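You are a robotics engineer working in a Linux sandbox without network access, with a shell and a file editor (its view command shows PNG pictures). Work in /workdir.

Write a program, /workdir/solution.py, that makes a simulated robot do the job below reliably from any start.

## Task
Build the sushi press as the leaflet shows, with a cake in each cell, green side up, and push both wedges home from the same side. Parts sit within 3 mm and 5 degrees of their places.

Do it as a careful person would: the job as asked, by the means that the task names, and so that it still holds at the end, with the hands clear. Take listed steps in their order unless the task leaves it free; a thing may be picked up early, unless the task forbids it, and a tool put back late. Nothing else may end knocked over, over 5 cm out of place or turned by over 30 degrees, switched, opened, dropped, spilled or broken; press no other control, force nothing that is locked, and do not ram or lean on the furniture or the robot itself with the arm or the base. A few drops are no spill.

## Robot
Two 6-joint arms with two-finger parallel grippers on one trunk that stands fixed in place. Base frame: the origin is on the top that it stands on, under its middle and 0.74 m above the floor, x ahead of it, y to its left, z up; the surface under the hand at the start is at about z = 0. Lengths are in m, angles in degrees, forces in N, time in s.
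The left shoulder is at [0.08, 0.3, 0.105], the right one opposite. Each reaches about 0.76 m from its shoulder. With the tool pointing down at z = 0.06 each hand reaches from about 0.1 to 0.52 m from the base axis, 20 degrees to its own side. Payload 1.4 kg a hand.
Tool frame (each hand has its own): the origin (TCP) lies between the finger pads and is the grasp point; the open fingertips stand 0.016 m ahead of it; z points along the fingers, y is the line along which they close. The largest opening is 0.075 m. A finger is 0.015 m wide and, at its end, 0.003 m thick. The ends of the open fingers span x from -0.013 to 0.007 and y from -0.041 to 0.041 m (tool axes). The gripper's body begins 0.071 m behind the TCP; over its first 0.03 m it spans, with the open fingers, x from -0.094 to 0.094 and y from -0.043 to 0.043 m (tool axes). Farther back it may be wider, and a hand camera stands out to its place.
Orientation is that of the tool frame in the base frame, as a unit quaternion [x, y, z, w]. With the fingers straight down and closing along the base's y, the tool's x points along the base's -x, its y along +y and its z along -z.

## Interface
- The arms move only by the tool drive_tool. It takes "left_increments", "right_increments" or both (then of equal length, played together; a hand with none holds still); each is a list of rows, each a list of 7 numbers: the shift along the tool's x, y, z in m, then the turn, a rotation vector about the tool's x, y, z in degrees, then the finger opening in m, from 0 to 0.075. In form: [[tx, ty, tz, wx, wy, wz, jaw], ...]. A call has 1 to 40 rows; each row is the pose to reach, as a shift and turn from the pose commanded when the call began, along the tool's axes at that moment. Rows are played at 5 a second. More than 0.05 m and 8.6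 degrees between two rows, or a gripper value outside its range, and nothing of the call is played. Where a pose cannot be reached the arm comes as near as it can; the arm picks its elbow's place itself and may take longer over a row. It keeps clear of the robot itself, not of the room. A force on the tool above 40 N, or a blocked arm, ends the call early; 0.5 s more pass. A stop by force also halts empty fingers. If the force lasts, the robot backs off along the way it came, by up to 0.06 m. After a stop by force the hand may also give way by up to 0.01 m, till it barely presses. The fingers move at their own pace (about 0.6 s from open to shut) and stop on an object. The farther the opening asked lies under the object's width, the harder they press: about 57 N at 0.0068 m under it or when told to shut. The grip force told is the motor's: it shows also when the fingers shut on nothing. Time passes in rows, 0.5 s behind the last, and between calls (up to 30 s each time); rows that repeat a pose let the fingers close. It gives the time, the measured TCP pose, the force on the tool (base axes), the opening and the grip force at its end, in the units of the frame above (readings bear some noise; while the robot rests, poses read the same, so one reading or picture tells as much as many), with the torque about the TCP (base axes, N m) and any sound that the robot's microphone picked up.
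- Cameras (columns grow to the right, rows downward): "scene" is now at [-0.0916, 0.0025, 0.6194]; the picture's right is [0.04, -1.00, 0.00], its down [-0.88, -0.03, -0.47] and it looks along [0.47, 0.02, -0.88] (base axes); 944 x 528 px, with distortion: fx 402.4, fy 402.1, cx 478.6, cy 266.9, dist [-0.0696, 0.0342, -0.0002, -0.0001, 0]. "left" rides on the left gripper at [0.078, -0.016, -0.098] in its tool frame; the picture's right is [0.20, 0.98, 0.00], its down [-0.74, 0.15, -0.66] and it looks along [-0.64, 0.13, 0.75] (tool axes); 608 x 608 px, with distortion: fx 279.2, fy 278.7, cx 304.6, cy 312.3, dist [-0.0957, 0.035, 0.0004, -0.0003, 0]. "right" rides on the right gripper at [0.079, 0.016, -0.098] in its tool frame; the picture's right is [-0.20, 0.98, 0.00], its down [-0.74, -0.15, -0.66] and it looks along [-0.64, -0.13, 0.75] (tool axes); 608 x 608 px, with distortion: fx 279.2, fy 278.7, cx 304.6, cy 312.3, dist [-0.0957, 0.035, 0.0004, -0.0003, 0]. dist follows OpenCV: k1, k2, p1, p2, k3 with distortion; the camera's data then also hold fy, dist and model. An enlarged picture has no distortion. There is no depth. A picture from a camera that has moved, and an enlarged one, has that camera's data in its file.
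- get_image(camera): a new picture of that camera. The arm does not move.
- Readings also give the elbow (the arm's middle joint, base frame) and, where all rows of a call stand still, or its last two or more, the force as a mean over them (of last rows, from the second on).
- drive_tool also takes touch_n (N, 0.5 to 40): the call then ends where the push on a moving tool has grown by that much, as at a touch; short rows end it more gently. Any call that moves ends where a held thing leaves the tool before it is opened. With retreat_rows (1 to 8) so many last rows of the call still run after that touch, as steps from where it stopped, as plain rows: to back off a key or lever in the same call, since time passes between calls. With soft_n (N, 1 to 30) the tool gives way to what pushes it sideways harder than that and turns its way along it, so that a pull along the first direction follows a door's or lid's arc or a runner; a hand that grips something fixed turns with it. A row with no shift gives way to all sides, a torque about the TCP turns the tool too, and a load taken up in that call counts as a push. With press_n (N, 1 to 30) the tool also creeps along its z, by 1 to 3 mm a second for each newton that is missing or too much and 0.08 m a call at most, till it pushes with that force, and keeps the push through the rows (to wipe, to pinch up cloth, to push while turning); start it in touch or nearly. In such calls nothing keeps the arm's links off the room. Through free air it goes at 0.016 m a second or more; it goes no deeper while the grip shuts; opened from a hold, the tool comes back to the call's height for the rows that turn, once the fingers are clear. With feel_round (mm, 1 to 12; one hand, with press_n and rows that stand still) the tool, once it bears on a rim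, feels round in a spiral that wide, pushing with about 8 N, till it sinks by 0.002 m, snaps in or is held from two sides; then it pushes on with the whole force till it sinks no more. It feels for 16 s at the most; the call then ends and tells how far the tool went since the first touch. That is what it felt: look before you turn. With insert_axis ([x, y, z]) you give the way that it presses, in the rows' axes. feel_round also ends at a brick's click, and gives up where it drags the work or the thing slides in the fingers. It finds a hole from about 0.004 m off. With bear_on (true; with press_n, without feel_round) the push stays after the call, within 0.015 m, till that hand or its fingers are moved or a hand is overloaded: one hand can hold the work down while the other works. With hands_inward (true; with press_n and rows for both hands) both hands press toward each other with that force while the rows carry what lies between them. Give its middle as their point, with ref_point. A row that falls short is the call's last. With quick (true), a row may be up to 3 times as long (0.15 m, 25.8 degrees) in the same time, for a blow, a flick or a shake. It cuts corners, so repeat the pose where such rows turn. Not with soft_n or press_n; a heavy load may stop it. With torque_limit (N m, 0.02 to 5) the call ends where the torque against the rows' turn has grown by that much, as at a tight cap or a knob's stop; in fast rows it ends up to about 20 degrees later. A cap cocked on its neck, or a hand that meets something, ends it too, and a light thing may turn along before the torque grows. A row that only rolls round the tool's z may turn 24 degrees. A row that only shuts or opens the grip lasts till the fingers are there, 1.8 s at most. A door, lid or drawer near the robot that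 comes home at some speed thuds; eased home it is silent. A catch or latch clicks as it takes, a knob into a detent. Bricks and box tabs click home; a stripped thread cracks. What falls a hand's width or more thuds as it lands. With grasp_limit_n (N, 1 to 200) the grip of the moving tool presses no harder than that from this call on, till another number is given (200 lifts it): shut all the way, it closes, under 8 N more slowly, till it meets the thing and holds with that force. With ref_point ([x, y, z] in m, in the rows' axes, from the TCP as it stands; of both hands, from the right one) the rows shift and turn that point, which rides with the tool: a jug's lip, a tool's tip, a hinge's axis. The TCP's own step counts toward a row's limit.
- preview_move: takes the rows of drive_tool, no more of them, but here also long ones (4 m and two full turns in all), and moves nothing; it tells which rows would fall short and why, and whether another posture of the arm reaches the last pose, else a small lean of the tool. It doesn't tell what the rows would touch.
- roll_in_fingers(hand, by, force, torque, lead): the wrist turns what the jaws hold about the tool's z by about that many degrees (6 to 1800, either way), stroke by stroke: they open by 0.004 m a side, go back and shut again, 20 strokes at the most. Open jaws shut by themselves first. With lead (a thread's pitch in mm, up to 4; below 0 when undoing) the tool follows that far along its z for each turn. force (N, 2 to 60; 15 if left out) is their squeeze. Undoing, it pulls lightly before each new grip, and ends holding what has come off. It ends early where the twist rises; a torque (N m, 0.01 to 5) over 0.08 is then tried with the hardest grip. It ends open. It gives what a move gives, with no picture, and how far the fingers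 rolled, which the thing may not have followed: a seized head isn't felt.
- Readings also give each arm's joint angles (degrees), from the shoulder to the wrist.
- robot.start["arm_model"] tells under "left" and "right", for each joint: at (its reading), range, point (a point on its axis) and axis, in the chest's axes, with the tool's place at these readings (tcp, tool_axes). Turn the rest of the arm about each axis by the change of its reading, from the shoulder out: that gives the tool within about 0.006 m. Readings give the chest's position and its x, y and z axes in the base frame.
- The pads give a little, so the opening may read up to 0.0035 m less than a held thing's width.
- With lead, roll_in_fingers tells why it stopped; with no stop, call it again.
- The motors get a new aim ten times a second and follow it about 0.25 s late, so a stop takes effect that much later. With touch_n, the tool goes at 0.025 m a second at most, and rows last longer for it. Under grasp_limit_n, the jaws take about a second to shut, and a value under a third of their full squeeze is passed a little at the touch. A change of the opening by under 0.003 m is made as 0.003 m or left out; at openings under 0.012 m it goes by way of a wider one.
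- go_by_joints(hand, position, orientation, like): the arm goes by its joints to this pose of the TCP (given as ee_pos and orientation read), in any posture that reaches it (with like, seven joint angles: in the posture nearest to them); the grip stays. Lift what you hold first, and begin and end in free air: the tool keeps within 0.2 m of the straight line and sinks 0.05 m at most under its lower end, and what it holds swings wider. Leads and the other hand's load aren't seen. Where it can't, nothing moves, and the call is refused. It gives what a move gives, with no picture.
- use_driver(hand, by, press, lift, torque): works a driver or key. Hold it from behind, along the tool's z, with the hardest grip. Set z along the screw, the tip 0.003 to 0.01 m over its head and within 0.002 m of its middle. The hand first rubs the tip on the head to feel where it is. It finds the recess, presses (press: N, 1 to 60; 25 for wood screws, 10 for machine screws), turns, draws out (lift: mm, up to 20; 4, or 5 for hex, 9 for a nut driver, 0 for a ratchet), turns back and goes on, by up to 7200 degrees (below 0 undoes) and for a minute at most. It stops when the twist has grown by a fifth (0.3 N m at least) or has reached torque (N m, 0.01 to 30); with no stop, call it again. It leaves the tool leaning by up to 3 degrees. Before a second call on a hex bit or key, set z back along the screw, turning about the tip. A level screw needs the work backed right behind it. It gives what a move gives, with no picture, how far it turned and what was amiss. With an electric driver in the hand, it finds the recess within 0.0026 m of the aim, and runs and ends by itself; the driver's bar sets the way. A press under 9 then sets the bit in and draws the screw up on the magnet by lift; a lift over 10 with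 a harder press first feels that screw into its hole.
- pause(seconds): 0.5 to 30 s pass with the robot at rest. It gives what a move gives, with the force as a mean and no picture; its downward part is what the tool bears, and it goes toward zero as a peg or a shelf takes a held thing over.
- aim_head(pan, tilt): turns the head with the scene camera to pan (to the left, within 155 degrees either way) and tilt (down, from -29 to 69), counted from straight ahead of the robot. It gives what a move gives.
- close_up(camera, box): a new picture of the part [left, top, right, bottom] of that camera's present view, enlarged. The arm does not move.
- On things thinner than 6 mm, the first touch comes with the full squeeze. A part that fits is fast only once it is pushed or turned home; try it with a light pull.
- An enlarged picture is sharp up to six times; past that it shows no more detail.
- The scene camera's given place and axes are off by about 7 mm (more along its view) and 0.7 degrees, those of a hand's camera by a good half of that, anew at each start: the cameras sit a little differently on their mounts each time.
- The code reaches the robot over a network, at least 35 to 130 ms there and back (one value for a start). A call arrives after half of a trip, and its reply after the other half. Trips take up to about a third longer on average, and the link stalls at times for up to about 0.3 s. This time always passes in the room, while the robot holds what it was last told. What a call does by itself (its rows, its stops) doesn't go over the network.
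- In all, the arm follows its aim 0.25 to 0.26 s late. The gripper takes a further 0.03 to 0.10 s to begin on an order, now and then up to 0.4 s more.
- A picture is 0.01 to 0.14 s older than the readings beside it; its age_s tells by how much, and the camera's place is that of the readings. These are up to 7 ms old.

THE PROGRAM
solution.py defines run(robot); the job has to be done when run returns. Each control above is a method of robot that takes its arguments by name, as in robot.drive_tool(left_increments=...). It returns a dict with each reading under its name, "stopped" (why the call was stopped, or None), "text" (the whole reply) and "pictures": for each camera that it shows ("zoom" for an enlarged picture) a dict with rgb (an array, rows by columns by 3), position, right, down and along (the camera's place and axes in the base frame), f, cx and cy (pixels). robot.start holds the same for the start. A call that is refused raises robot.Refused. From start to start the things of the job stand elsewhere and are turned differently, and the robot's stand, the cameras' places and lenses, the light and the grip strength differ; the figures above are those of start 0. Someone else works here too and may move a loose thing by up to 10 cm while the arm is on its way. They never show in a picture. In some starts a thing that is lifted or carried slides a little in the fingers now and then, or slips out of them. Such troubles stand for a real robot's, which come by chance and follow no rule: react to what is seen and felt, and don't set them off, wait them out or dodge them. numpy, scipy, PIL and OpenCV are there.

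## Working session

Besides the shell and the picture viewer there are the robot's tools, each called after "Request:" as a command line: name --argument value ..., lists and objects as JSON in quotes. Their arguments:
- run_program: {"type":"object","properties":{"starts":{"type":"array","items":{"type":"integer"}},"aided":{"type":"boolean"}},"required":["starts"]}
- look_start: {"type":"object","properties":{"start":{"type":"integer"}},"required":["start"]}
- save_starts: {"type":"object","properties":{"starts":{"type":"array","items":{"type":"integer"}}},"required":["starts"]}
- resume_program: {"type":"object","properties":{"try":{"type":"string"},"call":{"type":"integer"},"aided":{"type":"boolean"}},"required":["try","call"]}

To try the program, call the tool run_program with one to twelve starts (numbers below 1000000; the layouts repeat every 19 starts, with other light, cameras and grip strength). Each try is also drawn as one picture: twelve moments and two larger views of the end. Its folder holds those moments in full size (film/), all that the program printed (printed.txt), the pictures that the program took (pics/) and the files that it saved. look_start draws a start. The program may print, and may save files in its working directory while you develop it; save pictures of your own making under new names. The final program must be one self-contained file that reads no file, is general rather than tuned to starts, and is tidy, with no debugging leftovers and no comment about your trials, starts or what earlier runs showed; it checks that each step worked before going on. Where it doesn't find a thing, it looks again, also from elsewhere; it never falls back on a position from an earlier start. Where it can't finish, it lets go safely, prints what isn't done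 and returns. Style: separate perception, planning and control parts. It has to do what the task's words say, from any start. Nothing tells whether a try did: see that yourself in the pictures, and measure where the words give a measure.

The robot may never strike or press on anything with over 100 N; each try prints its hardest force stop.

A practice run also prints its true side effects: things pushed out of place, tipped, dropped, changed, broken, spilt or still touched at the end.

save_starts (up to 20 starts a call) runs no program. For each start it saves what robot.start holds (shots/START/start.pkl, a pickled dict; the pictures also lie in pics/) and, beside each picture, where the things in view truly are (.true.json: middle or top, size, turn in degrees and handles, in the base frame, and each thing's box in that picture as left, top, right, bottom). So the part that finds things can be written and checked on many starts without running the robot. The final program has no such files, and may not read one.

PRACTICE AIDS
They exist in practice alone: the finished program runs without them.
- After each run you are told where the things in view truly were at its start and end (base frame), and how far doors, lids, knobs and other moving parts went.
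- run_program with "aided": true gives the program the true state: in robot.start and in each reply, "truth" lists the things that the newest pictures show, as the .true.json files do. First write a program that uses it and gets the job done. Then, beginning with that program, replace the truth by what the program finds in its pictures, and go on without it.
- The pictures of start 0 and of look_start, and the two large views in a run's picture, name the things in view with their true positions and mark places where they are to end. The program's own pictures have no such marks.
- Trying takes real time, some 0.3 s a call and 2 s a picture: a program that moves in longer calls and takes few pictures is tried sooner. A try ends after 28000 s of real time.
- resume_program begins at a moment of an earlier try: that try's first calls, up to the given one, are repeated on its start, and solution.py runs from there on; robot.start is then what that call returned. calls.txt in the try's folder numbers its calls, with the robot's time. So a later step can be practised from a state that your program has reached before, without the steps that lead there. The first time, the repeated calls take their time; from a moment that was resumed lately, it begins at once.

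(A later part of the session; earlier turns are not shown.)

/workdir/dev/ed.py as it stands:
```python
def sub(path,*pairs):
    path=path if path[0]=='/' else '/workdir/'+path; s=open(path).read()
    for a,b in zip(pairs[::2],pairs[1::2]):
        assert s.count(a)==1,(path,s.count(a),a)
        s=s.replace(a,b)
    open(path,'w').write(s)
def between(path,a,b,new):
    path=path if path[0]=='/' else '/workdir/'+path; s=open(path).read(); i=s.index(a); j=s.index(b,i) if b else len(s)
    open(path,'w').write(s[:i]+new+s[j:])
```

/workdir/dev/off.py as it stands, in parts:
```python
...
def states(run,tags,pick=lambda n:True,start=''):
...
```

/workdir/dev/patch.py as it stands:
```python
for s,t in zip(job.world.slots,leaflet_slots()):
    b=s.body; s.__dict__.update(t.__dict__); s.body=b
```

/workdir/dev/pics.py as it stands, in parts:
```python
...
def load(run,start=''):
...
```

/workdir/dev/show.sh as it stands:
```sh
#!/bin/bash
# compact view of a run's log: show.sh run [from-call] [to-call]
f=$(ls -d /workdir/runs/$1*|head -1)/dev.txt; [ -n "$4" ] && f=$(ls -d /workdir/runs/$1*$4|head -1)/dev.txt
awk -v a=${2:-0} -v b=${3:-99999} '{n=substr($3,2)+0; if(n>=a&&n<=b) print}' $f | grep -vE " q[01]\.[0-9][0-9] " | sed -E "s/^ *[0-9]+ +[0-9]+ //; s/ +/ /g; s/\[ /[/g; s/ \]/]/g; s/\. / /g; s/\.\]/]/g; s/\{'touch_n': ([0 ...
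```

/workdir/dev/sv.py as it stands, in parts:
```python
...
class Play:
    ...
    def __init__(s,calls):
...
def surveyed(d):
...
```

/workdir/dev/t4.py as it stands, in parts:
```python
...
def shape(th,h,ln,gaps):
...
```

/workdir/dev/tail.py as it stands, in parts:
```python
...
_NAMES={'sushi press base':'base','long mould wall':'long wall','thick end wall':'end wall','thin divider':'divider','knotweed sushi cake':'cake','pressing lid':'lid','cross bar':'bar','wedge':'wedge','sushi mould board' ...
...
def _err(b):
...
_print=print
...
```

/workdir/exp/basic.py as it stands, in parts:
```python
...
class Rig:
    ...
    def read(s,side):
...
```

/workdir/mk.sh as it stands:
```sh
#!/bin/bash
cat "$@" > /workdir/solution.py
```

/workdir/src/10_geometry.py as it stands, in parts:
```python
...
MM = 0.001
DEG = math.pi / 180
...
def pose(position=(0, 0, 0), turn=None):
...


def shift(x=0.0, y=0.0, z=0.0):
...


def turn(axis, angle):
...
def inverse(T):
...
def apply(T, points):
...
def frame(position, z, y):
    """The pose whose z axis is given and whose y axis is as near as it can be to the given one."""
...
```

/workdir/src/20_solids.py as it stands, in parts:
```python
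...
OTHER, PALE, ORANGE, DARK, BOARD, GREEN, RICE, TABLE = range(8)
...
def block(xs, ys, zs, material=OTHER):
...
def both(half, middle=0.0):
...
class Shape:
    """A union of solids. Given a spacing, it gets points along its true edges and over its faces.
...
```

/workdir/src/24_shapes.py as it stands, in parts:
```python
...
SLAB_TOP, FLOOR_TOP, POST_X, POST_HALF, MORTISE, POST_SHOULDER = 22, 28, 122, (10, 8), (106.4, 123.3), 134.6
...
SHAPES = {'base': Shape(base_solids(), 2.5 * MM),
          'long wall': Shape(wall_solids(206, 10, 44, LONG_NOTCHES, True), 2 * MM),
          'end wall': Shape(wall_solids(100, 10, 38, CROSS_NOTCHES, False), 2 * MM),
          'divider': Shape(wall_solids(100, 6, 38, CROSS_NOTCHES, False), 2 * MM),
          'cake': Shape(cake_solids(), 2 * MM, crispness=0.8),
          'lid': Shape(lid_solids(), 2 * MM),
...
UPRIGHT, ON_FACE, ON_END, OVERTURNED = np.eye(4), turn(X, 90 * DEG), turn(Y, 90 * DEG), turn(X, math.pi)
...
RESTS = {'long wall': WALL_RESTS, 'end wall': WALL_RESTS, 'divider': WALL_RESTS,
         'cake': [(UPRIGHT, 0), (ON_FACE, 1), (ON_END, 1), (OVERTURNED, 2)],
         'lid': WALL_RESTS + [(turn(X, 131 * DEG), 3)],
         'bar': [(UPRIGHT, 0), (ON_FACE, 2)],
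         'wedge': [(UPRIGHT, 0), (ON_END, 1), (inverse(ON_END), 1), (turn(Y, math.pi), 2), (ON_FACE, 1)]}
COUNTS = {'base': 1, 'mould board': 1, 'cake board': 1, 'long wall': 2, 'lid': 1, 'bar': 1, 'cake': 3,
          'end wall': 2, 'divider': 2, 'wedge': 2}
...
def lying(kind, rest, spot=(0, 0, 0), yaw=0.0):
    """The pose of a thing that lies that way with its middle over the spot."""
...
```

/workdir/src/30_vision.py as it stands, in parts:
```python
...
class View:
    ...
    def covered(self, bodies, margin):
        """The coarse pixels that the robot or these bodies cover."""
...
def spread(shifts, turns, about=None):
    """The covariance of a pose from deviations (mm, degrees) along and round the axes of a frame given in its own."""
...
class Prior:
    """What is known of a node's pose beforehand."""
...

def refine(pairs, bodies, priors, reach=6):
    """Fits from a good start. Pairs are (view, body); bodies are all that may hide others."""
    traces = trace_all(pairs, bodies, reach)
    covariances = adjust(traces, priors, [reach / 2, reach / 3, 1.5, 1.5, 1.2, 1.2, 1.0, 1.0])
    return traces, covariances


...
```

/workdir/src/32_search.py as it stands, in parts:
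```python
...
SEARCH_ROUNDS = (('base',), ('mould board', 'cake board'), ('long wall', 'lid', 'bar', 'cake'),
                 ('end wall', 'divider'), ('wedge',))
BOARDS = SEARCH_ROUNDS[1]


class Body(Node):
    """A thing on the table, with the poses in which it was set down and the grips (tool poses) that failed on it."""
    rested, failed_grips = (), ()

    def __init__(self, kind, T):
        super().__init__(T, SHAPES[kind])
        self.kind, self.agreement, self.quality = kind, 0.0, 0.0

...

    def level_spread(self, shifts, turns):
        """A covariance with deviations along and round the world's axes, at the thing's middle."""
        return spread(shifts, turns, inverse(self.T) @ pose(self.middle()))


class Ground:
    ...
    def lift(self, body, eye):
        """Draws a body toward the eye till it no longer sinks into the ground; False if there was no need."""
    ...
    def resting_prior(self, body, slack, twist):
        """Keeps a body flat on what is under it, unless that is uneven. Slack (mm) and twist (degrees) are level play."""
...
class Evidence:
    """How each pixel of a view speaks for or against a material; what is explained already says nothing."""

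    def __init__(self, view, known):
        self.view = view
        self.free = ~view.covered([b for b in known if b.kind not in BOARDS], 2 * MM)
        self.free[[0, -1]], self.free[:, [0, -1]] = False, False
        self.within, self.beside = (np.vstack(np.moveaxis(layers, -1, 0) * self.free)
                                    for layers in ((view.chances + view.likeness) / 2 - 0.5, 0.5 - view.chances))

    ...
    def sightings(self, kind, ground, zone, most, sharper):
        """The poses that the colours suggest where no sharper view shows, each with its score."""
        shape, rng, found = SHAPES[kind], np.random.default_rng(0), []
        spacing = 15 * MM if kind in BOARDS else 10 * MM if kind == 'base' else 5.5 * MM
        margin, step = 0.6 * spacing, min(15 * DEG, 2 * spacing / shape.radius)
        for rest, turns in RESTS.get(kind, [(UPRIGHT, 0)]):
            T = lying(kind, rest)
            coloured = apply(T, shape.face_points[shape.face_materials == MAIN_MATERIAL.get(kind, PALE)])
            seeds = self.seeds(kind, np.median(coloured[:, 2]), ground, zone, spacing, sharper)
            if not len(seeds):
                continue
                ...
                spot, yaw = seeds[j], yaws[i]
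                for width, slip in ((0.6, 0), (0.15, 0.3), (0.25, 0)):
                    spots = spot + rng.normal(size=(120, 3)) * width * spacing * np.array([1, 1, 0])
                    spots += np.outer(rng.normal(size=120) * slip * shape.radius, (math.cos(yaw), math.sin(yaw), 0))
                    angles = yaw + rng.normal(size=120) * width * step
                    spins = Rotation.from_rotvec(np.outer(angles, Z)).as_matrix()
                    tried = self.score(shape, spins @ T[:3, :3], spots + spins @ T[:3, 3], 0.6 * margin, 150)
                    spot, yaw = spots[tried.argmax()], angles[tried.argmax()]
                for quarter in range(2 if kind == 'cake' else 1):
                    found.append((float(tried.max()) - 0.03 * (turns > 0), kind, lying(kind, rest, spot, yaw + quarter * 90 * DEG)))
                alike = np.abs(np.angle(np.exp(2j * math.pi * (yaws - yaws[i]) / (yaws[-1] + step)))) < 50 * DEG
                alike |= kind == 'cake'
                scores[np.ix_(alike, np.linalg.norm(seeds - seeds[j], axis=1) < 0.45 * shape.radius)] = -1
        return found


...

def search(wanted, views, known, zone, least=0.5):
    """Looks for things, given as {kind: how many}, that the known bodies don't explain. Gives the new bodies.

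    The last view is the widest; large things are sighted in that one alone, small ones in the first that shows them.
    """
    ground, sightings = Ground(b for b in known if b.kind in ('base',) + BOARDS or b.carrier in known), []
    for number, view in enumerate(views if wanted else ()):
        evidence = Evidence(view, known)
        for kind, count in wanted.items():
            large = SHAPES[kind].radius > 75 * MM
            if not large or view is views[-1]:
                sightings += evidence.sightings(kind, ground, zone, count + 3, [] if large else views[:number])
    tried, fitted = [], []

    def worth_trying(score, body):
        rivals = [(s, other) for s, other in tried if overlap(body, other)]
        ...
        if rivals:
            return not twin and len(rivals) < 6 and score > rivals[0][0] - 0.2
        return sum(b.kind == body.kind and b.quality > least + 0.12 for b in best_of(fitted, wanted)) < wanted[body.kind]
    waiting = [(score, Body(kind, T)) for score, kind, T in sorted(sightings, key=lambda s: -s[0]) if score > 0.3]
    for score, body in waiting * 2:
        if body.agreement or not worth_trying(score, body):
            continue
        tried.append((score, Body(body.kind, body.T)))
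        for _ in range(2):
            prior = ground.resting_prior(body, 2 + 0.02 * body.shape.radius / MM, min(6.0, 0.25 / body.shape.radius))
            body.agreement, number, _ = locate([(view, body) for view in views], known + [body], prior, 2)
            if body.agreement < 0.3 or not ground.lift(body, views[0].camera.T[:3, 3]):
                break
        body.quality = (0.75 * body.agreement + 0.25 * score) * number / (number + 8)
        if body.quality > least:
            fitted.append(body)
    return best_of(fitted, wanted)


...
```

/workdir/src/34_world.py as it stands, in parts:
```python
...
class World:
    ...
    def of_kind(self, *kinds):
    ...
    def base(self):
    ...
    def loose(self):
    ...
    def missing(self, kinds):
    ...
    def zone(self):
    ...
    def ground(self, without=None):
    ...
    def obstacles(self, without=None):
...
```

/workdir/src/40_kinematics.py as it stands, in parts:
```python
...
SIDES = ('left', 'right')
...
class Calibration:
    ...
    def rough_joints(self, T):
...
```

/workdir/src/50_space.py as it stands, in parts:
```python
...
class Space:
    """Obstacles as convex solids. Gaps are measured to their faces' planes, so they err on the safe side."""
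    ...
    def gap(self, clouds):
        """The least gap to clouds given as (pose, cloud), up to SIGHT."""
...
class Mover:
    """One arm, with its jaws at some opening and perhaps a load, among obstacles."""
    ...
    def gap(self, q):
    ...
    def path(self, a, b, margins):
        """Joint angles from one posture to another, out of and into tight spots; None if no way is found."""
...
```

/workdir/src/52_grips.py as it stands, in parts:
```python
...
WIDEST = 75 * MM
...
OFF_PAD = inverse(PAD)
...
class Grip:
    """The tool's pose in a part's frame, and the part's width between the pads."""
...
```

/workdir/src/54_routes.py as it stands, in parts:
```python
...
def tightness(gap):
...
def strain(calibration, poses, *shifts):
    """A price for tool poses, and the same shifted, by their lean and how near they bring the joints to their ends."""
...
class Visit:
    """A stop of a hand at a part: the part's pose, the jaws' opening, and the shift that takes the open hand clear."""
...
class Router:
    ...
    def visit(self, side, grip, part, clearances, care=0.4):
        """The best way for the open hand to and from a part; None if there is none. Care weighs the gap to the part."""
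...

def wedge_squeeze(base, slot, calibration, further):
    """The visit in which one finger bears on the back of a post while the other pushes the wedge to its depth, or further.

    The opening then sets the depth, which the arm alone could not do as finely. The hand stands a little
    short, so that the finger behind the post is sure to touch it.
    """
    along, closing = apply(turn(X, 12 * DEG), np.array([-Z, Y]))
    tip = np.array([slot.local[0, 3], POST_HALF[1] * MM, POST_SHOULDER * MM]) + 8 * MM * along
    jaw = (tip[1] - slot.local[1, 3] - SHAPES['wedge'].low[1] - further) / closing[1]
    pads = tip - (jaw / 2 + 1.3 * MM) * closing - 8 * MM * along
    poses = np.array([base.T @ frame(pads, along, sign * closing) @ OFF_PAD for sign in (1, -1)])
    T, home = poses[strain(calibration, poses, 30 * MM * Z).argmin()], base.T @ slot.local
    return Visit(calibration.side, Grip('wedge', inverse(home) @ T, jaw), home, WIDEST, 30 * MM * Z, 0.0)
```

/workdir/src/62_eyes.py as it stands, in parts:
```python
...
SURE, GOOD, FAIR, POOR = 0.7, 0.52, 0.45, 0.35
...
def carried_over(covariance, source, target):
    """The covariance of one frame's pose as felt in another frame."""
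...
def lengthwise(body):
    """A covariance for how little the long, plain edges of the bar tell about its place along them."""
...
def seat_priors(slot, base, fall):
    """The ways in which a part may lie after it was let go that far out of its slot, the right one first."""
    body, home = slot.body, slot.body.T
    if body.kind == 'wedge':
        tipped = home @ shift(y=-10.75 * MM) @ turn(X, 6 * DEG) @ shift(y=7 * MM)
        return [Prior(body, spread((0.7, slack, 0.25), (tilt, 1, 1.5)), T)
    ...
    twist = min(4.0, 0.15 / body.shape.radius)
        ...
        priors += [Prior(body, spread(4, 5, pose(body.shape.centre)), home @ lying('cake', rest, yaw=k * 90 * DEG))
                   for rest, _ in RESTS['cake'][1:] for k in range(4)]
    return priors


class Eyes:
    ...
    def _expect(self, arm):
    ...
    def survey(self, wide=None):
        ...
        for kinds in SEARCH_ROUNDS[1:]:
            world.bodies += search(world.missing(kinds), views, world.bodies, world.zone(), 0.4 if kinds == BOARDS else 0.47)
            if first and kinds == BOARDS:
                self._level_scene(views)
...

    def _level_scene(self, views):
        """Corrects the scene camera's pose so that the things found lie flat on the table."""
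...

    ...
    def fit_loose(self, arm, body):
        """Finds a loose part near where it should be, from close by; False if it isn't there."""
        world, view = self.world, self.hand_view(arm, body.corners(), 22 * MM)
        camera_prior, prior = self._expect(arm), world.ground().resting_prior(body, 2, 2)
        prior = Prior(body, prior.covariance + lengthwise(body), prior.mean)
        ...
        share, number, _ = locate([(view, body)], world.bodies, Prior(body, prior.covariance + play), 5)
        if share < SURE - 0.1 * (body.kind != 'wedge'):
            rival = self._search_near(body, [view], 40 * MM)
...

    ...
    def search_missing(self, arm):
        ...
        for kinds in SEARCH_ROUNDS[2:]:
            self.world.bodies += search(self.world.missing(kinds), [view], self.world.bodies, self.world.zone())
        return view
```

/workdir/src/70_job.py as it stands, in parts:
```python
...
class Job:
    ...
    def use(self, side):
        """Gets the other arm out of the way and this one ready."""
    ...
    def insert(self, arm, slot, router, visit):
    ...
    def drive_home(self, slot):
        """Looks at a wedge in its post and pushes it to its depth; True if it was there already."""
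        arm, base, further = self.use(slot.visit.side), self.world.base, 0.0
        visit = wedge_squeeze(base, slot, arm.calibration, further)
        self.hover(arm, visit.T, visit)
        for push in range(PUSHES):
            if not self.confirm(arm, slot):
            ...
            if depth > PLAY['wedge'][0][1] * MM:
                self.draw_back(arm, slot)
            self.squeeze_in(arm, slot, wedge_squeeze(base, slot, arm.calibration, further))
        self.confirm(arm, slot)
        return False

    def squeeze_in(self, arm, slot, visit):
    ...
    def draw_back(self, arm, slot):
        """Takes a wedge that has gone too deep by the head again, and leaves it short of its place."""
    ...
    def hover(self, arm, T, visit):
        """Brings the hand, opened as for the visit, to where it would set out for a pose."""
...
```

View /workdir/dev/a.png

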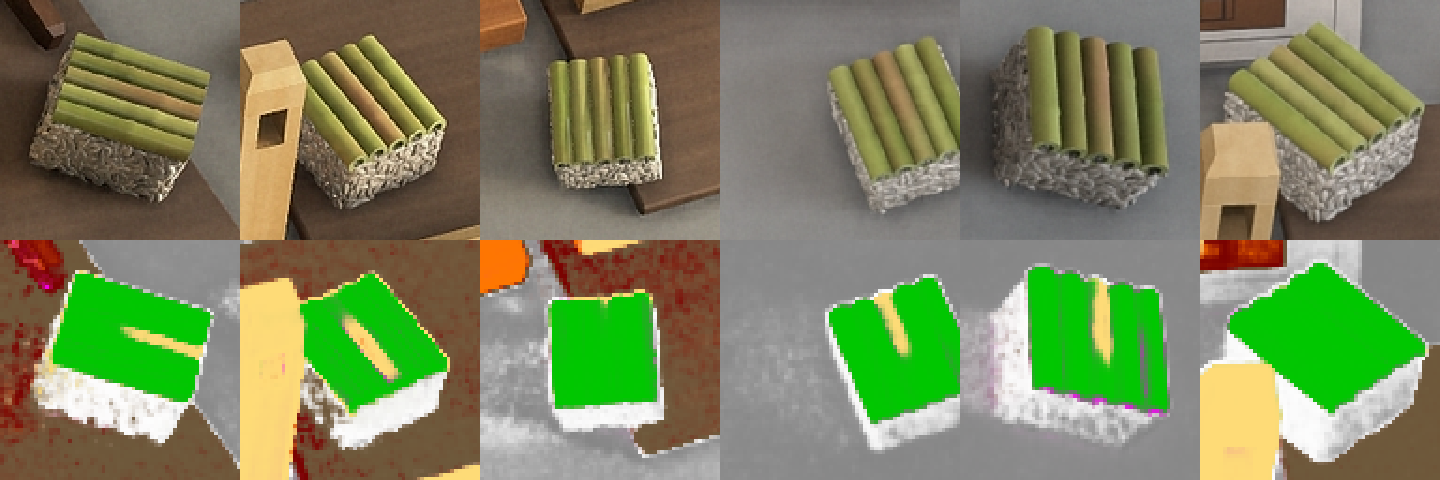

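```bash
cd /workdir && sed -n 40,131p src/20_solids.py
```

```text
    return middle - half, middle + half


class Shape:
    """A union of solids. Given a spacing, it gets points along its true edges and over its faces.

    Crispness tells how well these edges show in pictures, against those of planed wood.
    """

    def __init__(self, solids, spacing=None, crispness=1.0):
        self.solids, self.crispness = solids, crispness
        most = max(len(s.planes) for s in solids)
        self.planes = np.array([np.vstack([s.planes] + [s.planes[:1]] * (most - len(s.planes))) for s in solids])
        self.materials = np.array([s.material for s in solids])
        self.corners = np.vstack([s.corners for s in solids])
        self.low, self.high = self.corners.min(0), self.corners.max(0)
        self.centre, self.radius = (self.low + self.high) / 2, np.linalg.norm(self.high - self.low) / 2
        if spacing:
            self._find_edges(spacing)
            self._find_faces()

    def material_at(self, points):
        inside = ((points @ self.planes[..., :3].reshape(-1, 3).T).reshape(len(points), *self.planes.shape[:2])
                  + self.planes[..., 3]).max(2) < 0
        return np.where(inside.any(1), self.materials[inside.argmax(1)], -1)

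    def _find_edges(self, spacing):
        """Keeps the solids' edges that are creases or borders between materials in the union."""
        angles = (np.arange(48) + 0.5) * 2 * math.pi / 48
        found, taken = [], set()
        for a, b in (edge for solid in self.solids for edge in solid.edges()):
            length = np.linalg.norm(b - a)
            count, tangent = round(length / spacing - 0.2), (b - a) / length
            if count < 1:
                continue
            u = unit(np.cross(tangent, Z if abs(tangent[2]) < 0.9 else X))
            ring = np.outer(np.cos(angles), u) + np.outer(np.sin(angles), np.cross(tangent, u))
            points = a + np.outer((np.arange(count) + 0.5) / count, b - a)
            around = self.material_at((points[:, None] + 0.15 * MM * ring).reshape(-1, 3)).reshape(count, -1)
            for point, material in zip(points, around):
                full = material >= 0
                starts, ends = np.nonzero(full & ~np.roll(full, 1))[0], np.nonzero(full & ~np.roll(full, -1))[0]
                key = tuple(np.round(point / (0.5 * spacing))) + tuple(np.round(np.abs(tangent), 1)) + (full.sum(),)
                if len(starts) != 1 or key in taken:
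                    continue
                i, j = starts[0], ends[0]
                if full.sum() != 24 or material[i] != material[j]:
                    taken.add(key)
                    found.append((point, tangent, (unit(ring[i] + ring[i - 1]), unit(ring[j] + ring[(j + 1) % 48])),
                                  (-np.cross(tangent, ring[i]), np.cross(tangent, ring[j])),
                                  (material[i], material[j])))
        self.points, self.tangents, self.flanks, self.normals, self.flank_materials = map(np.array, zip(*found))
        self.blunt = (self.normals[:, 0] * self.normals[:, 1]).sum(1) > math.cos(55 * DEG)
        self.blunt &= self.flank_materials[:, 0] == self.flank_materials[:, 1]
        self.convex = (self.normals[:, 0] * self.flanks[:, 1]).sum(1) < -0.1

    def _find_faces(self, count=400):
        """Scatters points evenly over the outside of the union."""
        rng = np.random.default_rng(0)
        facets = np.concatenate([s.facets for s in self.solids])
        normals = np.concatenate([s.facet_normals for s in self.solids])
        areas = np.linalg.norm(np.cross(facets[:, 1] - facets[:, 0], facets[:, 2] - facets[:, 0]), axis=1)
        which = rng.choice(len(facets), count, p=areas / areas.sum())
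        points = np.einsum('nk,nki->ni', rng.dirichlet(np.ones(3), count), facets[which])
        outside = self.material_at(points + 0.3 * MM * normals[which]) < 0
        self.face_points, self.face_normals = points[outside], normals[which][outside]
        self.face_materials = self.material_at(self.face_points - 0.1 * MM * self.face_normals).clip(0)

    def entry(self, T, eye, points, grow=0.0):
        """Where the rays from the eye enter the shape at pose T, in shares of the way to the points; and which solid."""
        back = inverse(T)
        origin, rays = apply(back, eye), (points - eye) @ T[:3, :3]
        share, which = np.full(len(points), np.inf), np.zeros(len(points), int)
        to_centre = self.centre - origin
        along = rays @ to_centre / np.linalg.norm(rays, axis=1)
        near = np.nonzero(to_centre @ to_centre - along ** 2 < (self.radius + 2 * abs(grow)) ** 2)[0]
        if len(near):
            gap = (grow - self.planes[..., :3] @ origin - self.planes[..., 3]).T.astype(np.float32)
            normals = self.planes[..., :3].transpose(1, 0, 2).astype(np.float32)
            rays = rays[near].astype(np.float32).T
            enter = np.zeros((len(self.solids), len(near)), np.float32)
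            leave = np.full_like(enter, np.inf)
            for normal, height in zip(normals, gap):
                rate = normal @ rays
                rate[np.abs(rate) < 1e-12] = 1e-12
                t = height[:, None] / rate
                np.maximum(enter, t, out=enter, where=rate < 0)
                np.minimum(leave, t, out=leave, where=rate > 0)
            enter[enter >= leave] = np.inf
            share[near], which[near] = enter.min(0), enter.argmin(0)
        return share, which
```

```bash
cd /workdir && cat > /tmp/e.py <<'EOF'
import sys; sys.path.insert(0,'/workdir/dev')
from ed import *
S='src/32_search.py'
sub(S,"BOARDS = SEARCH_ROUNDS[1]\n","""BOARDS = SEARCH_ROUNDS[1]
# Colours are matched to plain shapes, of which no part hides another.
PLAIN_SHAPES = {**SHAPES, 'cake': Shape([block(both(22), both(24.3), (0, 23), RICE), block(both(22), both(24.3), (23, 29), GREEN)], 2 * MM)}
# Turns about its middle that leave a thing's outline much the same.
LOOK_ALIKES = {**dict.fromkeys(('long wall', 'end wall', 'divider'), [OVERTURNED]),
               'cake': [turn(Z, 90 * DEG)], 'wedge': [ON_END, inverse(ON_END)]}
""",
"""    def level_spread(""","""    def look_alikes(self):
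        middle = pose(self.shape.centre)
        return [self.T @ middle @ flip @ inverse(middle) for flip in LOOK_ALIKES.get(self.kind, ())]

    def level_spread(""",
"shape, rng, found = SHAPES[kind], np.random.default_rng(0), []","shape, rng, found = PLAIN_SHAPES[kind], np.random.default_rng(0), []",
"""                for quarter in range(2 if kind == 'cake' else 1):
                    found.append((float(tried.max()) - 0.03 * (turns > 0), kind, lying(kind, rest, spot, yaw + quarter * 90 * DEG)))
""","""                found.append((float(tried.max()) - 0.03 * (turns > 0), kind, lying(kind, rest, spot, yaw)))
""",
"""    def __init__(self, view, known):
        self.view = view
        self.free = ~view.covered([b for b in known if b.kind not in BOARDS], 2 * MM)
""","""    def __init__(self, view, explained):
        self.view = view
        self.free = ~view.covered(explained, 2 * MM)
""",
"evidence = Evidence(view, known)","evidence = Evidence(view, [b for b in known if b.kind not in BOARDS or wanted.keys() & BOARDS])")
between(S,"        for _ in range(2):\n            prior = ground","        if body.quality > least:","""        rate(body, views, known, ground, score)
        if body.kind == 'cake' and score > 0.55 or body.agreement > 0.35:
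            twins = [rate(Body(body.kind, T), views, known, ground, score) for T in body.look_alikes()]
            body = max([body] + twins, key=lambda b: b.quality)
""")
sub(S,"def search(wanted,",'''def rate(body, views, known, ground, score):
    """Fits a sighted body to the pictures' edges, on what is under it, and notes how good a find it is."""
    for _ in range(2):
        prior = ground.resting_prior(body, 2 + 0.02 * body.shape.radius / MM, min(6.0, 0.25 / body.shape.radius))
        body.agreement, number, _ = locate([(view, body) for view in views], known + [body], prior, 2)
        if body.agreement < 0.3 or not ground.lift(body, views[0].camera.T[:3, 3]):
            break
    body.quality = (0.75 * body.agreement + 0.25 * score) * number / (number + 8)
    return body


def search(wanted,''')
E='src/62_eyes.py'
sub(E,"""            world.bodies += search(world.missing(kinds), views, world.bodies, world.zone(), 0.4 if kinds == BOARDS else 0.47)
""","""            self._search(kinds, views, 0.4 if kinds == BOARDS else 0.47)
""","""    def _level_scene(""",'''    def _search(self, kinds, views, least):
        """Searches for the missing things of some kinds; again after a find, which may have drawn attention from others."""
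        world, found = self.world, True
        while found:
            found = search(world.missing(kinds), views, world.bodies, world.zone(), least)
            world.bodies += found

    def _level_scene(''',
"            self.world.bodies += search(self.world.missing(kinds), [view], self.world.bodies, self.world.zone())","            self._search(kinds, [view], 0.5)")
between(E,"        camera_prior, prior = self._expect(arm), world.ground()","        if share < SURE - 0.1 * (body.kind","""        camera_prior, fits = self._expect(arm), []
        for T in [body.T] + body.look_alikes():
            body.T = T
            prior = world.ground().resting_prior(body, 2, 2)
            prior = Prior(body, prior.covariance + lengthwise(body), prior.mean)
            play = carried_over(camera_prior.covariance, arm.camera.T, T) + spread(1.5, min(4.0, 0.1 / body.shape.radius))
            share, number, _ = locate([(view, body)], world.bodies, Prior(body, prior.covariance + play), 5)
            fits.append((share - 0.02 * bool(fits), number, prior, body.T))
        share, number, prior, body.T = max(fits, key=lambda fit: fit[0])
""")
EOF
python3 /tmp/e.py; cat > dev/sv1.py <<'EOF'
exec(open('/workdir/dev/sv.py').read())
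_log=open('/dev/null','w')
for d in sys.argv[1:]:
    t0=time.time(); job=surveyed('/workdir/runs/'+d); w=job.world; off=w.base.middle()-[x for x in _truth[0] if 'base' in x['name']][0]['centre']; bad=[]
    for b in w.loose():
        t=min((t for t in _truth[0] if _NAMES.get(t['name'])==b.kind),key=lambda t:np.linalg.norm(b.middle()-off-t['centre']),default=None)
        if t is None: bad.append('%s q%.2f ghost'%(b.kind,b.quality)); continue
        e=(b.middle()-off-t['centre'])/MM; tilt=math.acos(min(1,b.T[2,2]))/DEG; dy=(math.atan2(b.T[1,0],b.T[0,0])/DEG-t['yaw']+90)%180-90
        if np.linalg.norm(e[:2])>8 or abs(e[2])>3 or abs(tilt-t['tilt'])>8 or (abs(dy)>8 and t['tilt']<30): bad.append('%s q%.2f %s dyaw %.0f tilt %.0f/%.0f'%(b.kind,b.quality,e.round(),dy,tilt,t['tilt']))
    _print(d,'%.0fs'%(time.time()-t0),'missing',w.missing(COUNTS),'minq %.2f'%min(b.quality for b in w.loose()),*bad,sep=' | ')
EOF
python3 dev/sv1.py 026_start2 026_start4
cat > /tmp/t.py <<'EOF'
exec(open('/workdir/dev/off.py').read())
_log=open('/dev/null','w'); _l=locate
def locate(*a,**k):
    r=_l(*a,**k); b=a[2].node; out.append('%.2f/%d t%.0f'%(r[0],r[1],math.acos(min(1,b.T[2,2]))/DEG)); return r
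for st in ('start2','start4'):
  for n,tag,job,(arm,body) in states('026','fit_loose',start=st):
    out=[]; r=job.eyes.fit_loose(arm,body); _print(n,body.kind,r,out[:4],_err(body)[-14:])
EOF
python3 /tmp/t.py
```

```text
026_start2 | 29s | missing | {'bar': 1} | minq 0.60 | cake q0.66 [-1.  1.  6.] dyaw 1 tilt 20/16
026_start4 | 30s | missing | {} | minq 0.57
118 long wall True ['0.75/447 t1', '0.67/419 t179'] 0/-90 tilt 0/0
145 long wall True ['0.64/268 t179', '0.74/292 t1'] 1/-90 tilt 0/0
172 long wall True ['0.53/425 t90', '0.72/391 t90'] /29 tilt 90/90
184 long wall True ['0.77/461 t90', '0.71/421 t90'] /29 tilt 90/90
211 end wall True ['0.90/194 t0', '0.64/236 t179'] 4/-97 tilt 0/0
239 end wall True ['0.84/209 t1', '0.60/246 t179'] 4/-36 tilt 0/0
276 divider True ['0.85/209 t0', '0.67/209 t180'] w 0/0 tilt 0/0
304 divider True ['0.86/206 t0', '0.68/204 t180'] w 0/0 tilt 0/0
334 cake True ['0.79/267 t1', '0.24/351 t1'] 0/139 tilt 1/0
336 cake True ['0.79/284 t1', '0.22/327 t2'] 0/139 tilt 1/0
360 cake True ['0.70/282 t1', '0.32/361 t2'] 2/102 tilt 1/0
362 cake True ['0.69/282 t1', '0.21/327 t1'] 3/102 tilt 1/0
531 cake True ['0.52/258 t5', '0.15/295 t3', '0.39/347 t0', '0.14/319 t0'] 5/70 tilt 1/16
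560 lid True ['0.79/637 t1'] 0/-90 tilt 1/0
586 bar True ['0.76/403 t2'] /-163 tilt 0/0
591 bar True ['0.84/462 t2'] /-163 tilt 0/0
618 wedge True ['0.77/291 t1', '0.31/273 t91', '0.40/271 t90'] 94/94 tilt 2/0
645 wedge True ['0.69/251 t1', '0.32/254 t87', '0.29/272 t90', '0.70/250 t1'] w 8/8 tilt 1/0
97 long wall True ['0.66/371 t180', '0.70/446 t1'] 7/-93 tilt 0/0
121 long wall True ['0.59/112 t90', '0.90/89 t90'] 120 tilt 90/90
149 long wall True ['0.73/406 t1', '0.68/370 t180'] 7/-93 tilt 0/0
174 end wall True ['0.86/184 t1', '0.61/227 t180'] 7/-34 tilt 0/0
271 end wall True ['0.57/179 t15', '0.40/190 t172'] /-4 tilt 15/12
278 end wall True ['0.65/242 t12', '0.55/257 t168'] /-4 tilt 12/12
```

```bash
cd /workdir && cat > /tmp/e.py <<'EOF'
import sys; sys.path.insert(0,'/workdir/dev')
from ed import *
S='src/32_search.py'
sub(S,"body = max([body] + twins, key=lambda b: b.quality)","body = max([body] + twins, key=lambda b: b.support)",
"    body.quality = (0.75 * body.agreement + 0.25 * score) * number / (number + 8)\n","    body.quality = (0.75 * body.agreement + 0.25 * score) * number / (number + 8)\n    body.support = support(body.agreement, number)\n",
"self.kind, self.agreement, self.quality = kind, 0.0, 0.0","self.kind, self.agreement, self.support, self.quality = kind, 0.0, 0.0, 0.0")
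sub('src/30_vision.py',"def refine(pairs",'''def support(share, number):
    """How many more edge points agree than would by chance. This tells poses apart that have most edges in common."""
    return (share - 0.3) * number


def refine(pairs''')
sub('src/62_eyes.py',"""            fits.append((share - 0.02 * bool(fits), number, prior, body.T))
        share, number, prior, body.T = max(fits, key=lambda fit: fit[0])
""","""            fits.append((support(share, number) * (0.95 if fits else 1), share, number, prior, body.T))
        _, share, number, prior, body.T = max(fits, key=lambda fit: fit[0])
""")
between('src/54_routes.py',"def wedge_squeeze(",None,'''def wedge_squeeze(world, calibrations, slot, further=0.0):
    """The visit in which one finger bears on the back of a post while the other pushes the wedge to its depth, or further.

    The opening then sets the depth, which the arm alone could not do as finely. The hand stands a little
    short, so that the finger behind the post is sure to touch it.
    """
    base, visits = world.base.T, []
    home, away, space = base @ slot.local, 30 * MM * Z, Space(world.obstacles()[:3] + world.obstacles(slot.body)[3:])
    for lean, price in ((12, 0), (9, 1), (16, 1)):
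        along, closing = apply(turn(X, lean * DEG), np.array([-Z, Y]))
        tip = np.array([slot.local[0, 3], POST_HALF[1] * MM, POST_SHOULDER * MM]) + 8 * MM * along
        jaw = (tip[1] - slot.local[1, 3] - SHAPES['wedge'].low[1] - further) / closing[1]
        pads = tip - (jaw / 2 + 1.3 * MM) * closing - 8 * MM * along
        for side, sign, sway in itertools.product(SIDES, (1, -1), (0, 15, -15, 30, -30)):
            T = base @ frame(pads, along, sign * closing) @ shift(z=4 * MM) @ turn(Y, sway * DEG) @ shift(z=-4 * MM) @ OFF_PAD
            cost = price + abs(sway) / 10 + strain(calibrations[side], T[None], away)[0]
            if cost < math.inf:
                cost += tightness(Mover(calibrations[side], space, WIDEST).gap(calibrations[side].rough_joints(T)))
            visits.append(Visit(side, Grip('wedge', inverse(home) @ T, jaw), home, WIDEST, away, cost))
    return min(visits, key=lambda visit: visit.cost)
''')
EOF
python3 /tmp/e.py; cat > /tmp/t.py <<'EOF'
exec(open('/workdir/dev/off.py').read())
_log=open('/dev/null','w')
for n,tag,job,ex in states('026','fit_seated',lambda n:n>680,'start2'): break
w=job.world
for x in (.3,.33,.36,.39,.41):
  row=[]
  for y in (-.11,-.05,0,.05,.11):
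    T=w.base.T.copy(); T[:2,3]=x,y; w.base.T=T; w.home=T[:3,3]*(1,1,0); w.of_kind('leaflet')[0].T=pose(w.home+(.164,0,0))
    for s in w.slots[-2:]:
        v=wedge_squeeze(w,job.calibrations,s); z=v.T[:3,2]@T[:3,:3]; row.append('%s%.1f/%.0f,%.0f'%(v.side[0],v.cost,math.asin(z[1])/DEG,math.asin(z[0])/DEG))
  _print(x,*row)
import pickle,glob
_print(sorted((tuple(t['centre'][:2]),t['yaw']) for f in glob.glob('/workdir/shots/*/pics/*scene*.true.json') for t in (lambda j:j if isinstance(j,list) else j.get('things',[]))(__import__('json').load(open(f))) if 'base' in t['name']))
EOF
python3 /tmp/t.py
```

```text
0.3 l1.6/12,15 r0.1/12,-0 l0.6/12,-0 r0.1/12,-0 l0.1/12,-0 r0.1/12,-0 l0.1/12,-0 r0.1/12,-0 l0.1/12,-0 r1.1/12,-0
0.33 l1.6/12,15 r0.1/12,-0 l0.7/12,-0 r0.1/12,-0 l0.1/12,-0 r0.1/12,-0 l0.1/12,-0 r0.1/12,-0 l0.1/12,-0 r1.3/16,-0
0.36 l1.6/12,15 r0.1/12,-0 l1.1/12,-0 r0.1/12,-0 l0.1/12,-0 r0.1/12,-0 l0.1/12,-0 r0.2/12,-0 l0.1/12,-0 l1.6/12,15
0.39 l1.6/12,15 r0.1/12,-0 l1.2/16,-0 r0.1/12,-0 l0.4/12,-0 r0.1/12,-0 l0.1/12,-0 r0.6/12,-0 l0.1/12,-0 l1.6/12,15
0.41 l1.6/12,15 r0.1/12,-0 l1.6/16,-0 r0.1/12,-0 l0.8/12,-0 r0.1/12,-0 l0.1/12,-0 r1.1/12,-0 l0.1/12,-0 r1.6/12,-15
[((0.325, -0.09), -90.0), ((0.325, 0.01), -90.0), ((0.327, -0.038), -89.0), ((0.328, -0.036), -89.0), ((0.328, 0.007), -85.0), ((0.375, -0.24), -90.0), ((0.375, -0.14), -90.0), ((0.375, -0.04), -90.0), ((0.375, -0.04), -90.0), ((0.375, -0.04), -90.0), ((0.375, -0.04), -90.0), ((0.375, 0.01), -90.0), ((0.375, 0.06), -90.0), ((0.376, -0.03), -88.0), ((0.376, -0.029), -90.0), ((0.377, -0.033), -87.0), ((0.378, -0.033), -97.0), ((0.379, -0.094), -77.0), ((0.382, 0.0), -92.0)]
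```

```bash
cd /workdir && cat > /tmp/e.py <<'EOF'
import sys; sys.path.insert(0,'/workdir/dev')
from ed import *
sub('src/54_routes.py',"Space(world.obstacles()[:3] + world.obstacles(slot.body)[3:])","Space(world.obstacles(without=slot.body))")
J='src/70_job.py'
sub(J,"""        arm, base, further = self.use(slot.visit.side), self.world.base, 0.0
        visit = wedge_squeeze(base, slot, arm.calibration, further)
        self.hover(arm, visit.T, visit)
""","""        base, further, visit = self.world.base, 0.0, wedge_squeeze(self.world, self.calibrations, slot)
        arm = self.use(visit.side)
        self.hover(arm, visit.T, visit)
""","""                self.draw_back(arm, slot)
            self.squeeze_in(arm, slot, wedge_squeeze(base, slot, arm.calibration, further))
""","""                self.draw_back(self.use(slot.visit.side), slot)
            visit = wedge_squeeze(self.world, self.calibrations, slot, further)
            arm = self.use(visit.side)
            self.squeeze_in(arm, slot, visit)
""")
EOF
python3 /tmp/e.py; ./mk.sh src/*.py dev/tail.py; W=175 dev/show.sh 026 183 260 start4 | grep -vE "^#[0-9]+ (press|held) True" | head -50
```

```text
#183 check True 0.61/1517 [0 0 0 0 0 0]
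#183 PUT left w10 tilt 15 cam-low jaw 20 g0.0 c2.7 drop 0.008 at [436.1 85.5 70]
#188 press left True 0.70/347 cam moved [0 0.2 -1.5 0 -0.2 -0.2]
#189 drive left 2 [-0.6 0.8 1.4] T8 F [1.2 -0.8 -0.7] w 9.2 
#189 feel_to left 1.0 [-0.1 -0.4 -0.9] 0.3 deg
#190 press left True 0.68/345 cam moved [0.1 -0.3 0.3 0 0 0]
#191 drive left 2 [-0.1 0.1 -0.5] T8 F [-3 2 -1.2] w 9.2 
#191 feel_to left 1.0 [0.2 -1 0.1] 0.2 deg
#192 drive left 4 [6.2 0.2 20.7] T5 F [1.4 -1.5 0.5] w 9.2 
#192 feel_to left 0.7 [-0.4 -0.5 0.3] 0.3 deg
#193 press left True 0.69/355 cam moved [-0.1 0 -0.1 -0.1 0.2 0]
#194 drive left 2 [-0.1 -0.2 0.2] T8 F [2 -0.5 0.2] w 9.2 
#194 feel_to left 0.5 [-0.3 -0.2 -0.4] 0.2 deg
#195 drive left 5 [7.4 0.2 24.8] T8 F [-1 1 -0.5] w 9.2 stopped in row 2 (left hand): the force on the tool changed by as much 
#196 drive left 4 [5.5 0.3 20.6] {'touch_n': 12.8} F [0.2 -0.3 1.8] w 9.4 stopped in row 2 (left hand): the force on the tool changed by as much 
#196 feel_to left 21.3 [0.4 0.9 21.3] 0.3 deg
#196 !! The left end wall stuck short of its place.
#198 check True 0.65/1776 [0 0 0 0 0 0]
#199 press left True 0.73/350 cam moved [-0.1 -0.1 -0.3 -0.1 0 0.1]
#200 drive left 2 [0.2 0.2 -0.8] T8 F [1 -1.2 -0.2] w 9.4 
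#200 feel_to left 1.4 [-0.4 -0.3 -1.3] 0.4 deg
#201 drive left 5 [7.5 0.2 24.3] T8 F [-1.1 1.7 -0.6] w 9.4 stopped in row 3 (left hand): the force on the tool changed by as much 
#202 drive left 4 [5.7 -0.2 20.4] {'touch_n': 12.8} F [-2.5 1.2 -1.2] w 9.4 stopped in row 2 (left hand): the force on the tool changed by as much 
#202 feel_to left 20.4 [0.2 0.6 20.4] 0.4 deg
#202 !! The left end wall stuck short of its place.
#204 check True 0.61/1241 [0 0 0 0 0 0]
#205 press left True 0.70/333 cam moved [0.7 0.9 0.8 0.4 0.1 -0.3]
#206 drive left 2 [-1.9 -0.1 -0.2] T8 F [1 -0.2 0.3] w 9.4 
#206 feel_to left 1.7 [-0.7 -0.7 -1.4] 0.6 deg
#207 press left True 0.70/304 cam moved [-0.3 -1.9 -0.5 -0.5 -0.1 0.5]
#208 drive left 2 [-1.1 0.8 -0.4] T8 F [-1.9 1.6 -0.9] w 9.4 
#208 feel_to left 0.8 [0 -0.6 0.5] 0.1 deg
#209 press left True 0.67/305 cam moved [-0.7 -1.2 -1.7 0 -0.6 0.5]
#210 drive left 2 [-2.2 2.7 1.1] T8 F [-0.8 0.4 -0.7] w 9.4 
#210 feel_to left 1.2 [-0.8 -0.9 0.1] 0.2 deg
#211 press left True 0.60/292 cam moved [0.4 -1.6 2.4 -0.1 0.2 0]
#212 drive left 2 [0.9 -0.8 -3.1] T8 F [1.4 -1.4 0.7] w 9.4 
#212 feel_to left 1.8 [1.1 0.1 -1.4] 0.4 deg
#213 drive left 5 [8.5 0.1 24.4] T8 F [-2.7 0.1 -1.5] w 9.4 stopped in row 3 (left hand): the force on the tool changed by as much 
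#214 drive left 4 [5.5 -0.7 17.5] {'touch_n': 12.8} F [-1.6 1.4 0.2] w 9.4 stopped in row 2 (left hand): the force on the tool changed by as much 
#214 feel_to left 17.8 [-0.6 0.4 17.8] 0.4 deg
#214 !! The left end wall stuck short of its place.
#216 check True 0.63/1753 [0 0 0 0 0 0]
#217 press left True 0.68/285 cam moved [0.5 3.2 -0.5 0.3 0.4 -0.6]
#218 drive left 2 [4.4 -1.6 0.3] T8 F [1.1 -1 0.8] w 9.4 
#218 feel_to left 0.7 [0.6 -0.3 -0.3] 0.2 deg
#219 press left True 0.62/296 cam moved [-0.3 0.8 -0.7 -0.1 0 -0.1]
#220 drive left 2 [-4 1.4 5.3] T8 F [-2.2 1.1 -0.5] w 9.4 
#220 feel_to left 1.8 [-0.7 -0.8 1.4] 0.6 deg
#221 press left True 0.77/276 cam moved [0 -1.3 -0.7 0.1 -0.7 0.4]
```

```bash
cd /workdir && cat > /tmp/e.py <<'EOF'
import sys; sys.path.insert(0,'/workdir/dev')
from ed import *
sub('src/62_eyes.py',"""                   for rest, _ in RESTS['cake'][1:] for k in range(4)]
    return priors
""","""                   for rest, _ in RESTS['cake'][1:] for k in range(4)]
    return priors + [Prior(body, priors[0].covariance, T) for T in body.look_alikes()]
""")
EOF
python3 /tmp/e.py; ./mk.sh src/*.py dev/tail.py
```

```text
(no output)
```

Request:
run_program --starts '[4,5,6]' --aided true

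```text
start 4: the program ran to its end; ended at 956 s after 505 calls; force stops 0; side effects: none; picture: runs/027_start4/film.png
truly, at the start (base frame, m): sushi press base middle [0.382, 0.0, 0.07], turned -92.0 degrees; long mould wall middle [0.274, 0.3, 0.03], turned -93.0 degrees; thick end wall middle [0.473, 0.186, 0.027], turned -157.0 degrees; thin divider middle [0.433, 0.321, 0.027], turned -3.0 degrees; long mould wall middle [0.332, 0.297, 0.03], turned -93.0 degrees; thick end wall middle [0.443, 0.49, 0.019], turned -34.0 degrees; thin divider middle [0.43, 0.261, 0.027], turned -3.0 degrees; knotweed sushi cake middle [0.25, -0.004, 0.015], turned -73.0 degrees; knotweed sushi cake middle [0.231, -0.471, 0.015], turned -109.0 degrees; knotweed sushi cake middle [0.495, -0.177, 0.023], turned 125.0 degrees; pressing lid middle [0.343, -0.254, 0.027], turned -90.0 degrees; cross bar middle [0.365, -0.4, 0.015], turned 0.0 degrees; wedge middle [0.165, -0.153, 0.01], turned 61.0 degrees; wedge middle [0.498, -0.262, 0.018], turned 64.0 degrees; sushi mould board middle [0.374, 0.295, 0.008], turned -93.0 degrees; sushi cake board middle [0.365, -0.292, 0.004], turned -90.0 degrees
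truly, at the end (base frame, m): sushi press base middle [0.382, 0.0, 0.07], turned -92.0 degrees; long mould wall middle [0.349, 0.001, 0.044], turned 88.0 degrees; thick end wall middle [0.379, -0.087, 0.047], turned -2.0 degrees; thin divider middle [0.38, -0.028, 0.047], turned -2.0 degrees; long mould wall middle [0.415, -0.002, 0.044], turned -92.0 degrees; thick end wall middle [0.386, 0.086, 0.047], turned -2.0 degrees; thin divider middle [0.383, 0.028, 0.047], turned -2.0 degrees; knotweed sushi cake middle [0.382, 0.002, 0.043], turned -92.0 degrees; knotweed sushi cake middle [0.38, -0.067, 0.051], turned -173.0 degrees; knotweed sushi cake middle [0.383, 0.059, 0.043], turned -93.0 degrees; pressing lid middle [0.189, 0.0, 0.019], turned -121.0 degrees; cross bar middle [0.365, -0.4, 0.015], turned 0.0 degrees; wedge middle [0.165, -0.153, 0.01], turned 61.0 degrees; wedge middle [0.498, -0.262, 0.018], turned 64.0 degrees; blue tea bowl middle [0.027, -0.72, 0.023], turned -90.0 degrees; blue tea bowl middle [0.123, -0.688, 0.023], turned -90.0 degrees
left cake: the cake has slipped from the fingers.
right cake: the cake has slipped from the fingers.
right cake: the cake has slipped from the fingers.
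The lid does not sit in its place.
lid: the fingers met something on their way to the lid.
lid: the fingers did not close on the lid as they should.
Not in place: lid, bar, left wedge, right wedge.

start 5: the program ran to its end; ended at 986 s after 533 calls; force stops 0; side effects: none; picture: runs/027_start5/film.png
truly, at the start (base frame, m): sushi press base middle [0.376, -0.03, 0.07], turned -88.0 degrees; long mould wall middle [0.266, 0.27, 0.03], turned -79.0 degrees; thick end wall middle [0.434, 0.419, 0.027], turned 175.0 degrees; thin divider middle [0.415, 0.329, 0.027], turned 11.0 degrees; long mould wall middle [0.323, 0.281, 0.03], turned -79.0 degrees; thick end wall middle [0.471, 0.309, 0.027], turned 5.0 degrees; thin divider middle [0.426, 0.271, 0.027], turned 11.0 degrees; knotweed sushi cake middle [0.235, -0.287, 0.023], turned -28.0 degrees; knotweed sushi cake middle [0.257, -0.161, 0.015], turned -61.0 degrees; knotweed sushi cake middle [0.275, -0.377, 0.023], turned 95.0 degrees; pressing lid middle [0.358, -0.276, 0.027], turned 82.0 degrees; cross bar middle [0.172, -0.461, 0.013], turned -4.0 degrees; wedge middle [0.484, -0.458, 0.018], turned -122.0 degrees; wedge middle [0.464, -0.301, 0.018], turned 82.0 degrees; sushi mould board middle [0.364, 0.289, 0.008], turned -79.0 degrees; sushi cake board middle [0.365, -0.342, 0.004], turned -90.0 degrees
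truly, at the end (base frame, m): sushi press base middle [0.376, -0.03, 0.07], turned -88.0 degrees; long mould wall middle [0.343, -0.03, 0.044], turned -88.0 degrees; thick end wall middle [0.373, 0.057, 0.047], turned -178.0 degrees; thin divider middle [0.377, -0.057, 0.047], turned 2.0 degrees; long mould wall middle [0.409, -0.028, 0.044], turned -88.0 degrees; thick end wall middle [0.379, -0.115, 0.047], turned 2.0 degrees; thin divider middle [0.375, -0.001, 0.047], turned 2.0 degrees; knotweed sushi cake middle [0.378, -0.085, 0.043], turned 92.0 degrees; knotweed sushi cake middle [0.376, -0.03, 0.043], turned 92.0 degrees; pressing lid middle [0.376, -0.029, 0.077], turned 92.0 degrees; cross bar middle [0.376, -0.029, 0.103], turned 92.0 degrees; wedge middle [0.376, -0.152, 0.12], turned -88.0 degrees; wedge middle [0.368, 0.092, 0.12], turned -88.0 degrees; blue tea bowl middle [0.027, -0.77, 0.023], turned -90.0 degrees; blue tea bowl middle [0.123, -0.738, 0.023], turned -90.0 degrees; side-handled teapot middle [0.078, -0.853, 0.031], turned -90.0 degrees
The right end wall stuck short of its place.
The right end wall stuck short of its place.
The right end wall stuck short of its place.
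left cake: the cake did not come up with the fingers.
The press is built.

start 6: the program ran to its end; ended at 1082 s after 549 calls; force stops 0; side effects: none; picture: runs/027_start6/film.png
truly, at the start (base frame, m): sushi press base middle [0.375, -0.04, 0.07], turned -90.0 degrees; long mould wall middle [0.285, 0.267, 0.03], turned -84.0 degrees; thick end wall middle [0.169, 0.342, 0.019], turned -130.0 degrees; thin divider middle [0.439, 0.313, 0.027], turned 6.0 degrees; long mould wall middle [0.343, 0.273, 0.03], turned -84.0 degrees; thick end wall middle [0.254, 0.054, 0.019], turned -90.0 degrees; thin divider middle [0.445, 0.253, 0.027], turned 6.0 degrees; knotweed sushi cake middle [0.141, -0.132, 0.015], turned -119.0 degrees; knotweed sushi cake middle [0.485, -0.258, 0.023], turned 176.0 degrees; knotweed sushi cake middle [0.263, -0.537, 0.015], turned -102.0 degrees; pressing lid middle [0.353, -0.298, 0.027], turned -91.0 degrees; cross bar middle [0.373, -0.445, 0.015], turned -1.0 degrees; wedge middle [0.265, -0.134, 0.01], turned 46.0 degrees; wedge middle [0.466, -0.123, 0.01], turned -177.0 degrees; sushi mould board middle [0.385, 0.277, 0.008], turned -84.0 degrees; sushi cake board middle [0.375, -0.337, 0.004], turned -91.0 degrees
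truly, at the end (base frame, m): sushi press base middle [0.375, -0.04, 0.07], turned -90.0 degrees; long mould wall middle [0.408, -0.039, 0.044], turned -90.0 degrees; thick end wall middle [0.375, -0.126, 0.047], turned -180.0 degrees; thin divider middle [0.375, -0.012, 0.047], turned 0.0 degrees; long mould wall middle [0.342, -0.04, 0.044], turned 90.0 degrees; thick end wall middle [0.375, 0.046, 0.047], turned 0.0 degrees; thin divider middle [0.375, -0.068, 0.047], turned 1.0 degrees; pressing lid middle [0.375, -0.04, 0.077], turned -90.0 degrees; cross bar middle [0.375, -0.04, 0.103], turned 90.0 degrees; wedge middle [0.37, -0.162, 0.12], turned -90.0 degrees; wedge middle [0.37, 0.082, 0.12], turned -90.0 degrees; blue tea bowl middle [0.027, -0.77, 0.023], turned -90.0 degrees; blue tea bowl middle [0.123, -0.738, 0.023], turned -90.0 degrees; side-handled teapot middle [0.078, -0.853, 0.031], turned -90.0 degrees; teapot lid middle [0.023, -0.955, 0.014], turned -90.0 degrees
far long wall: the long wall has slipped from the fingers.
The press is built.
```

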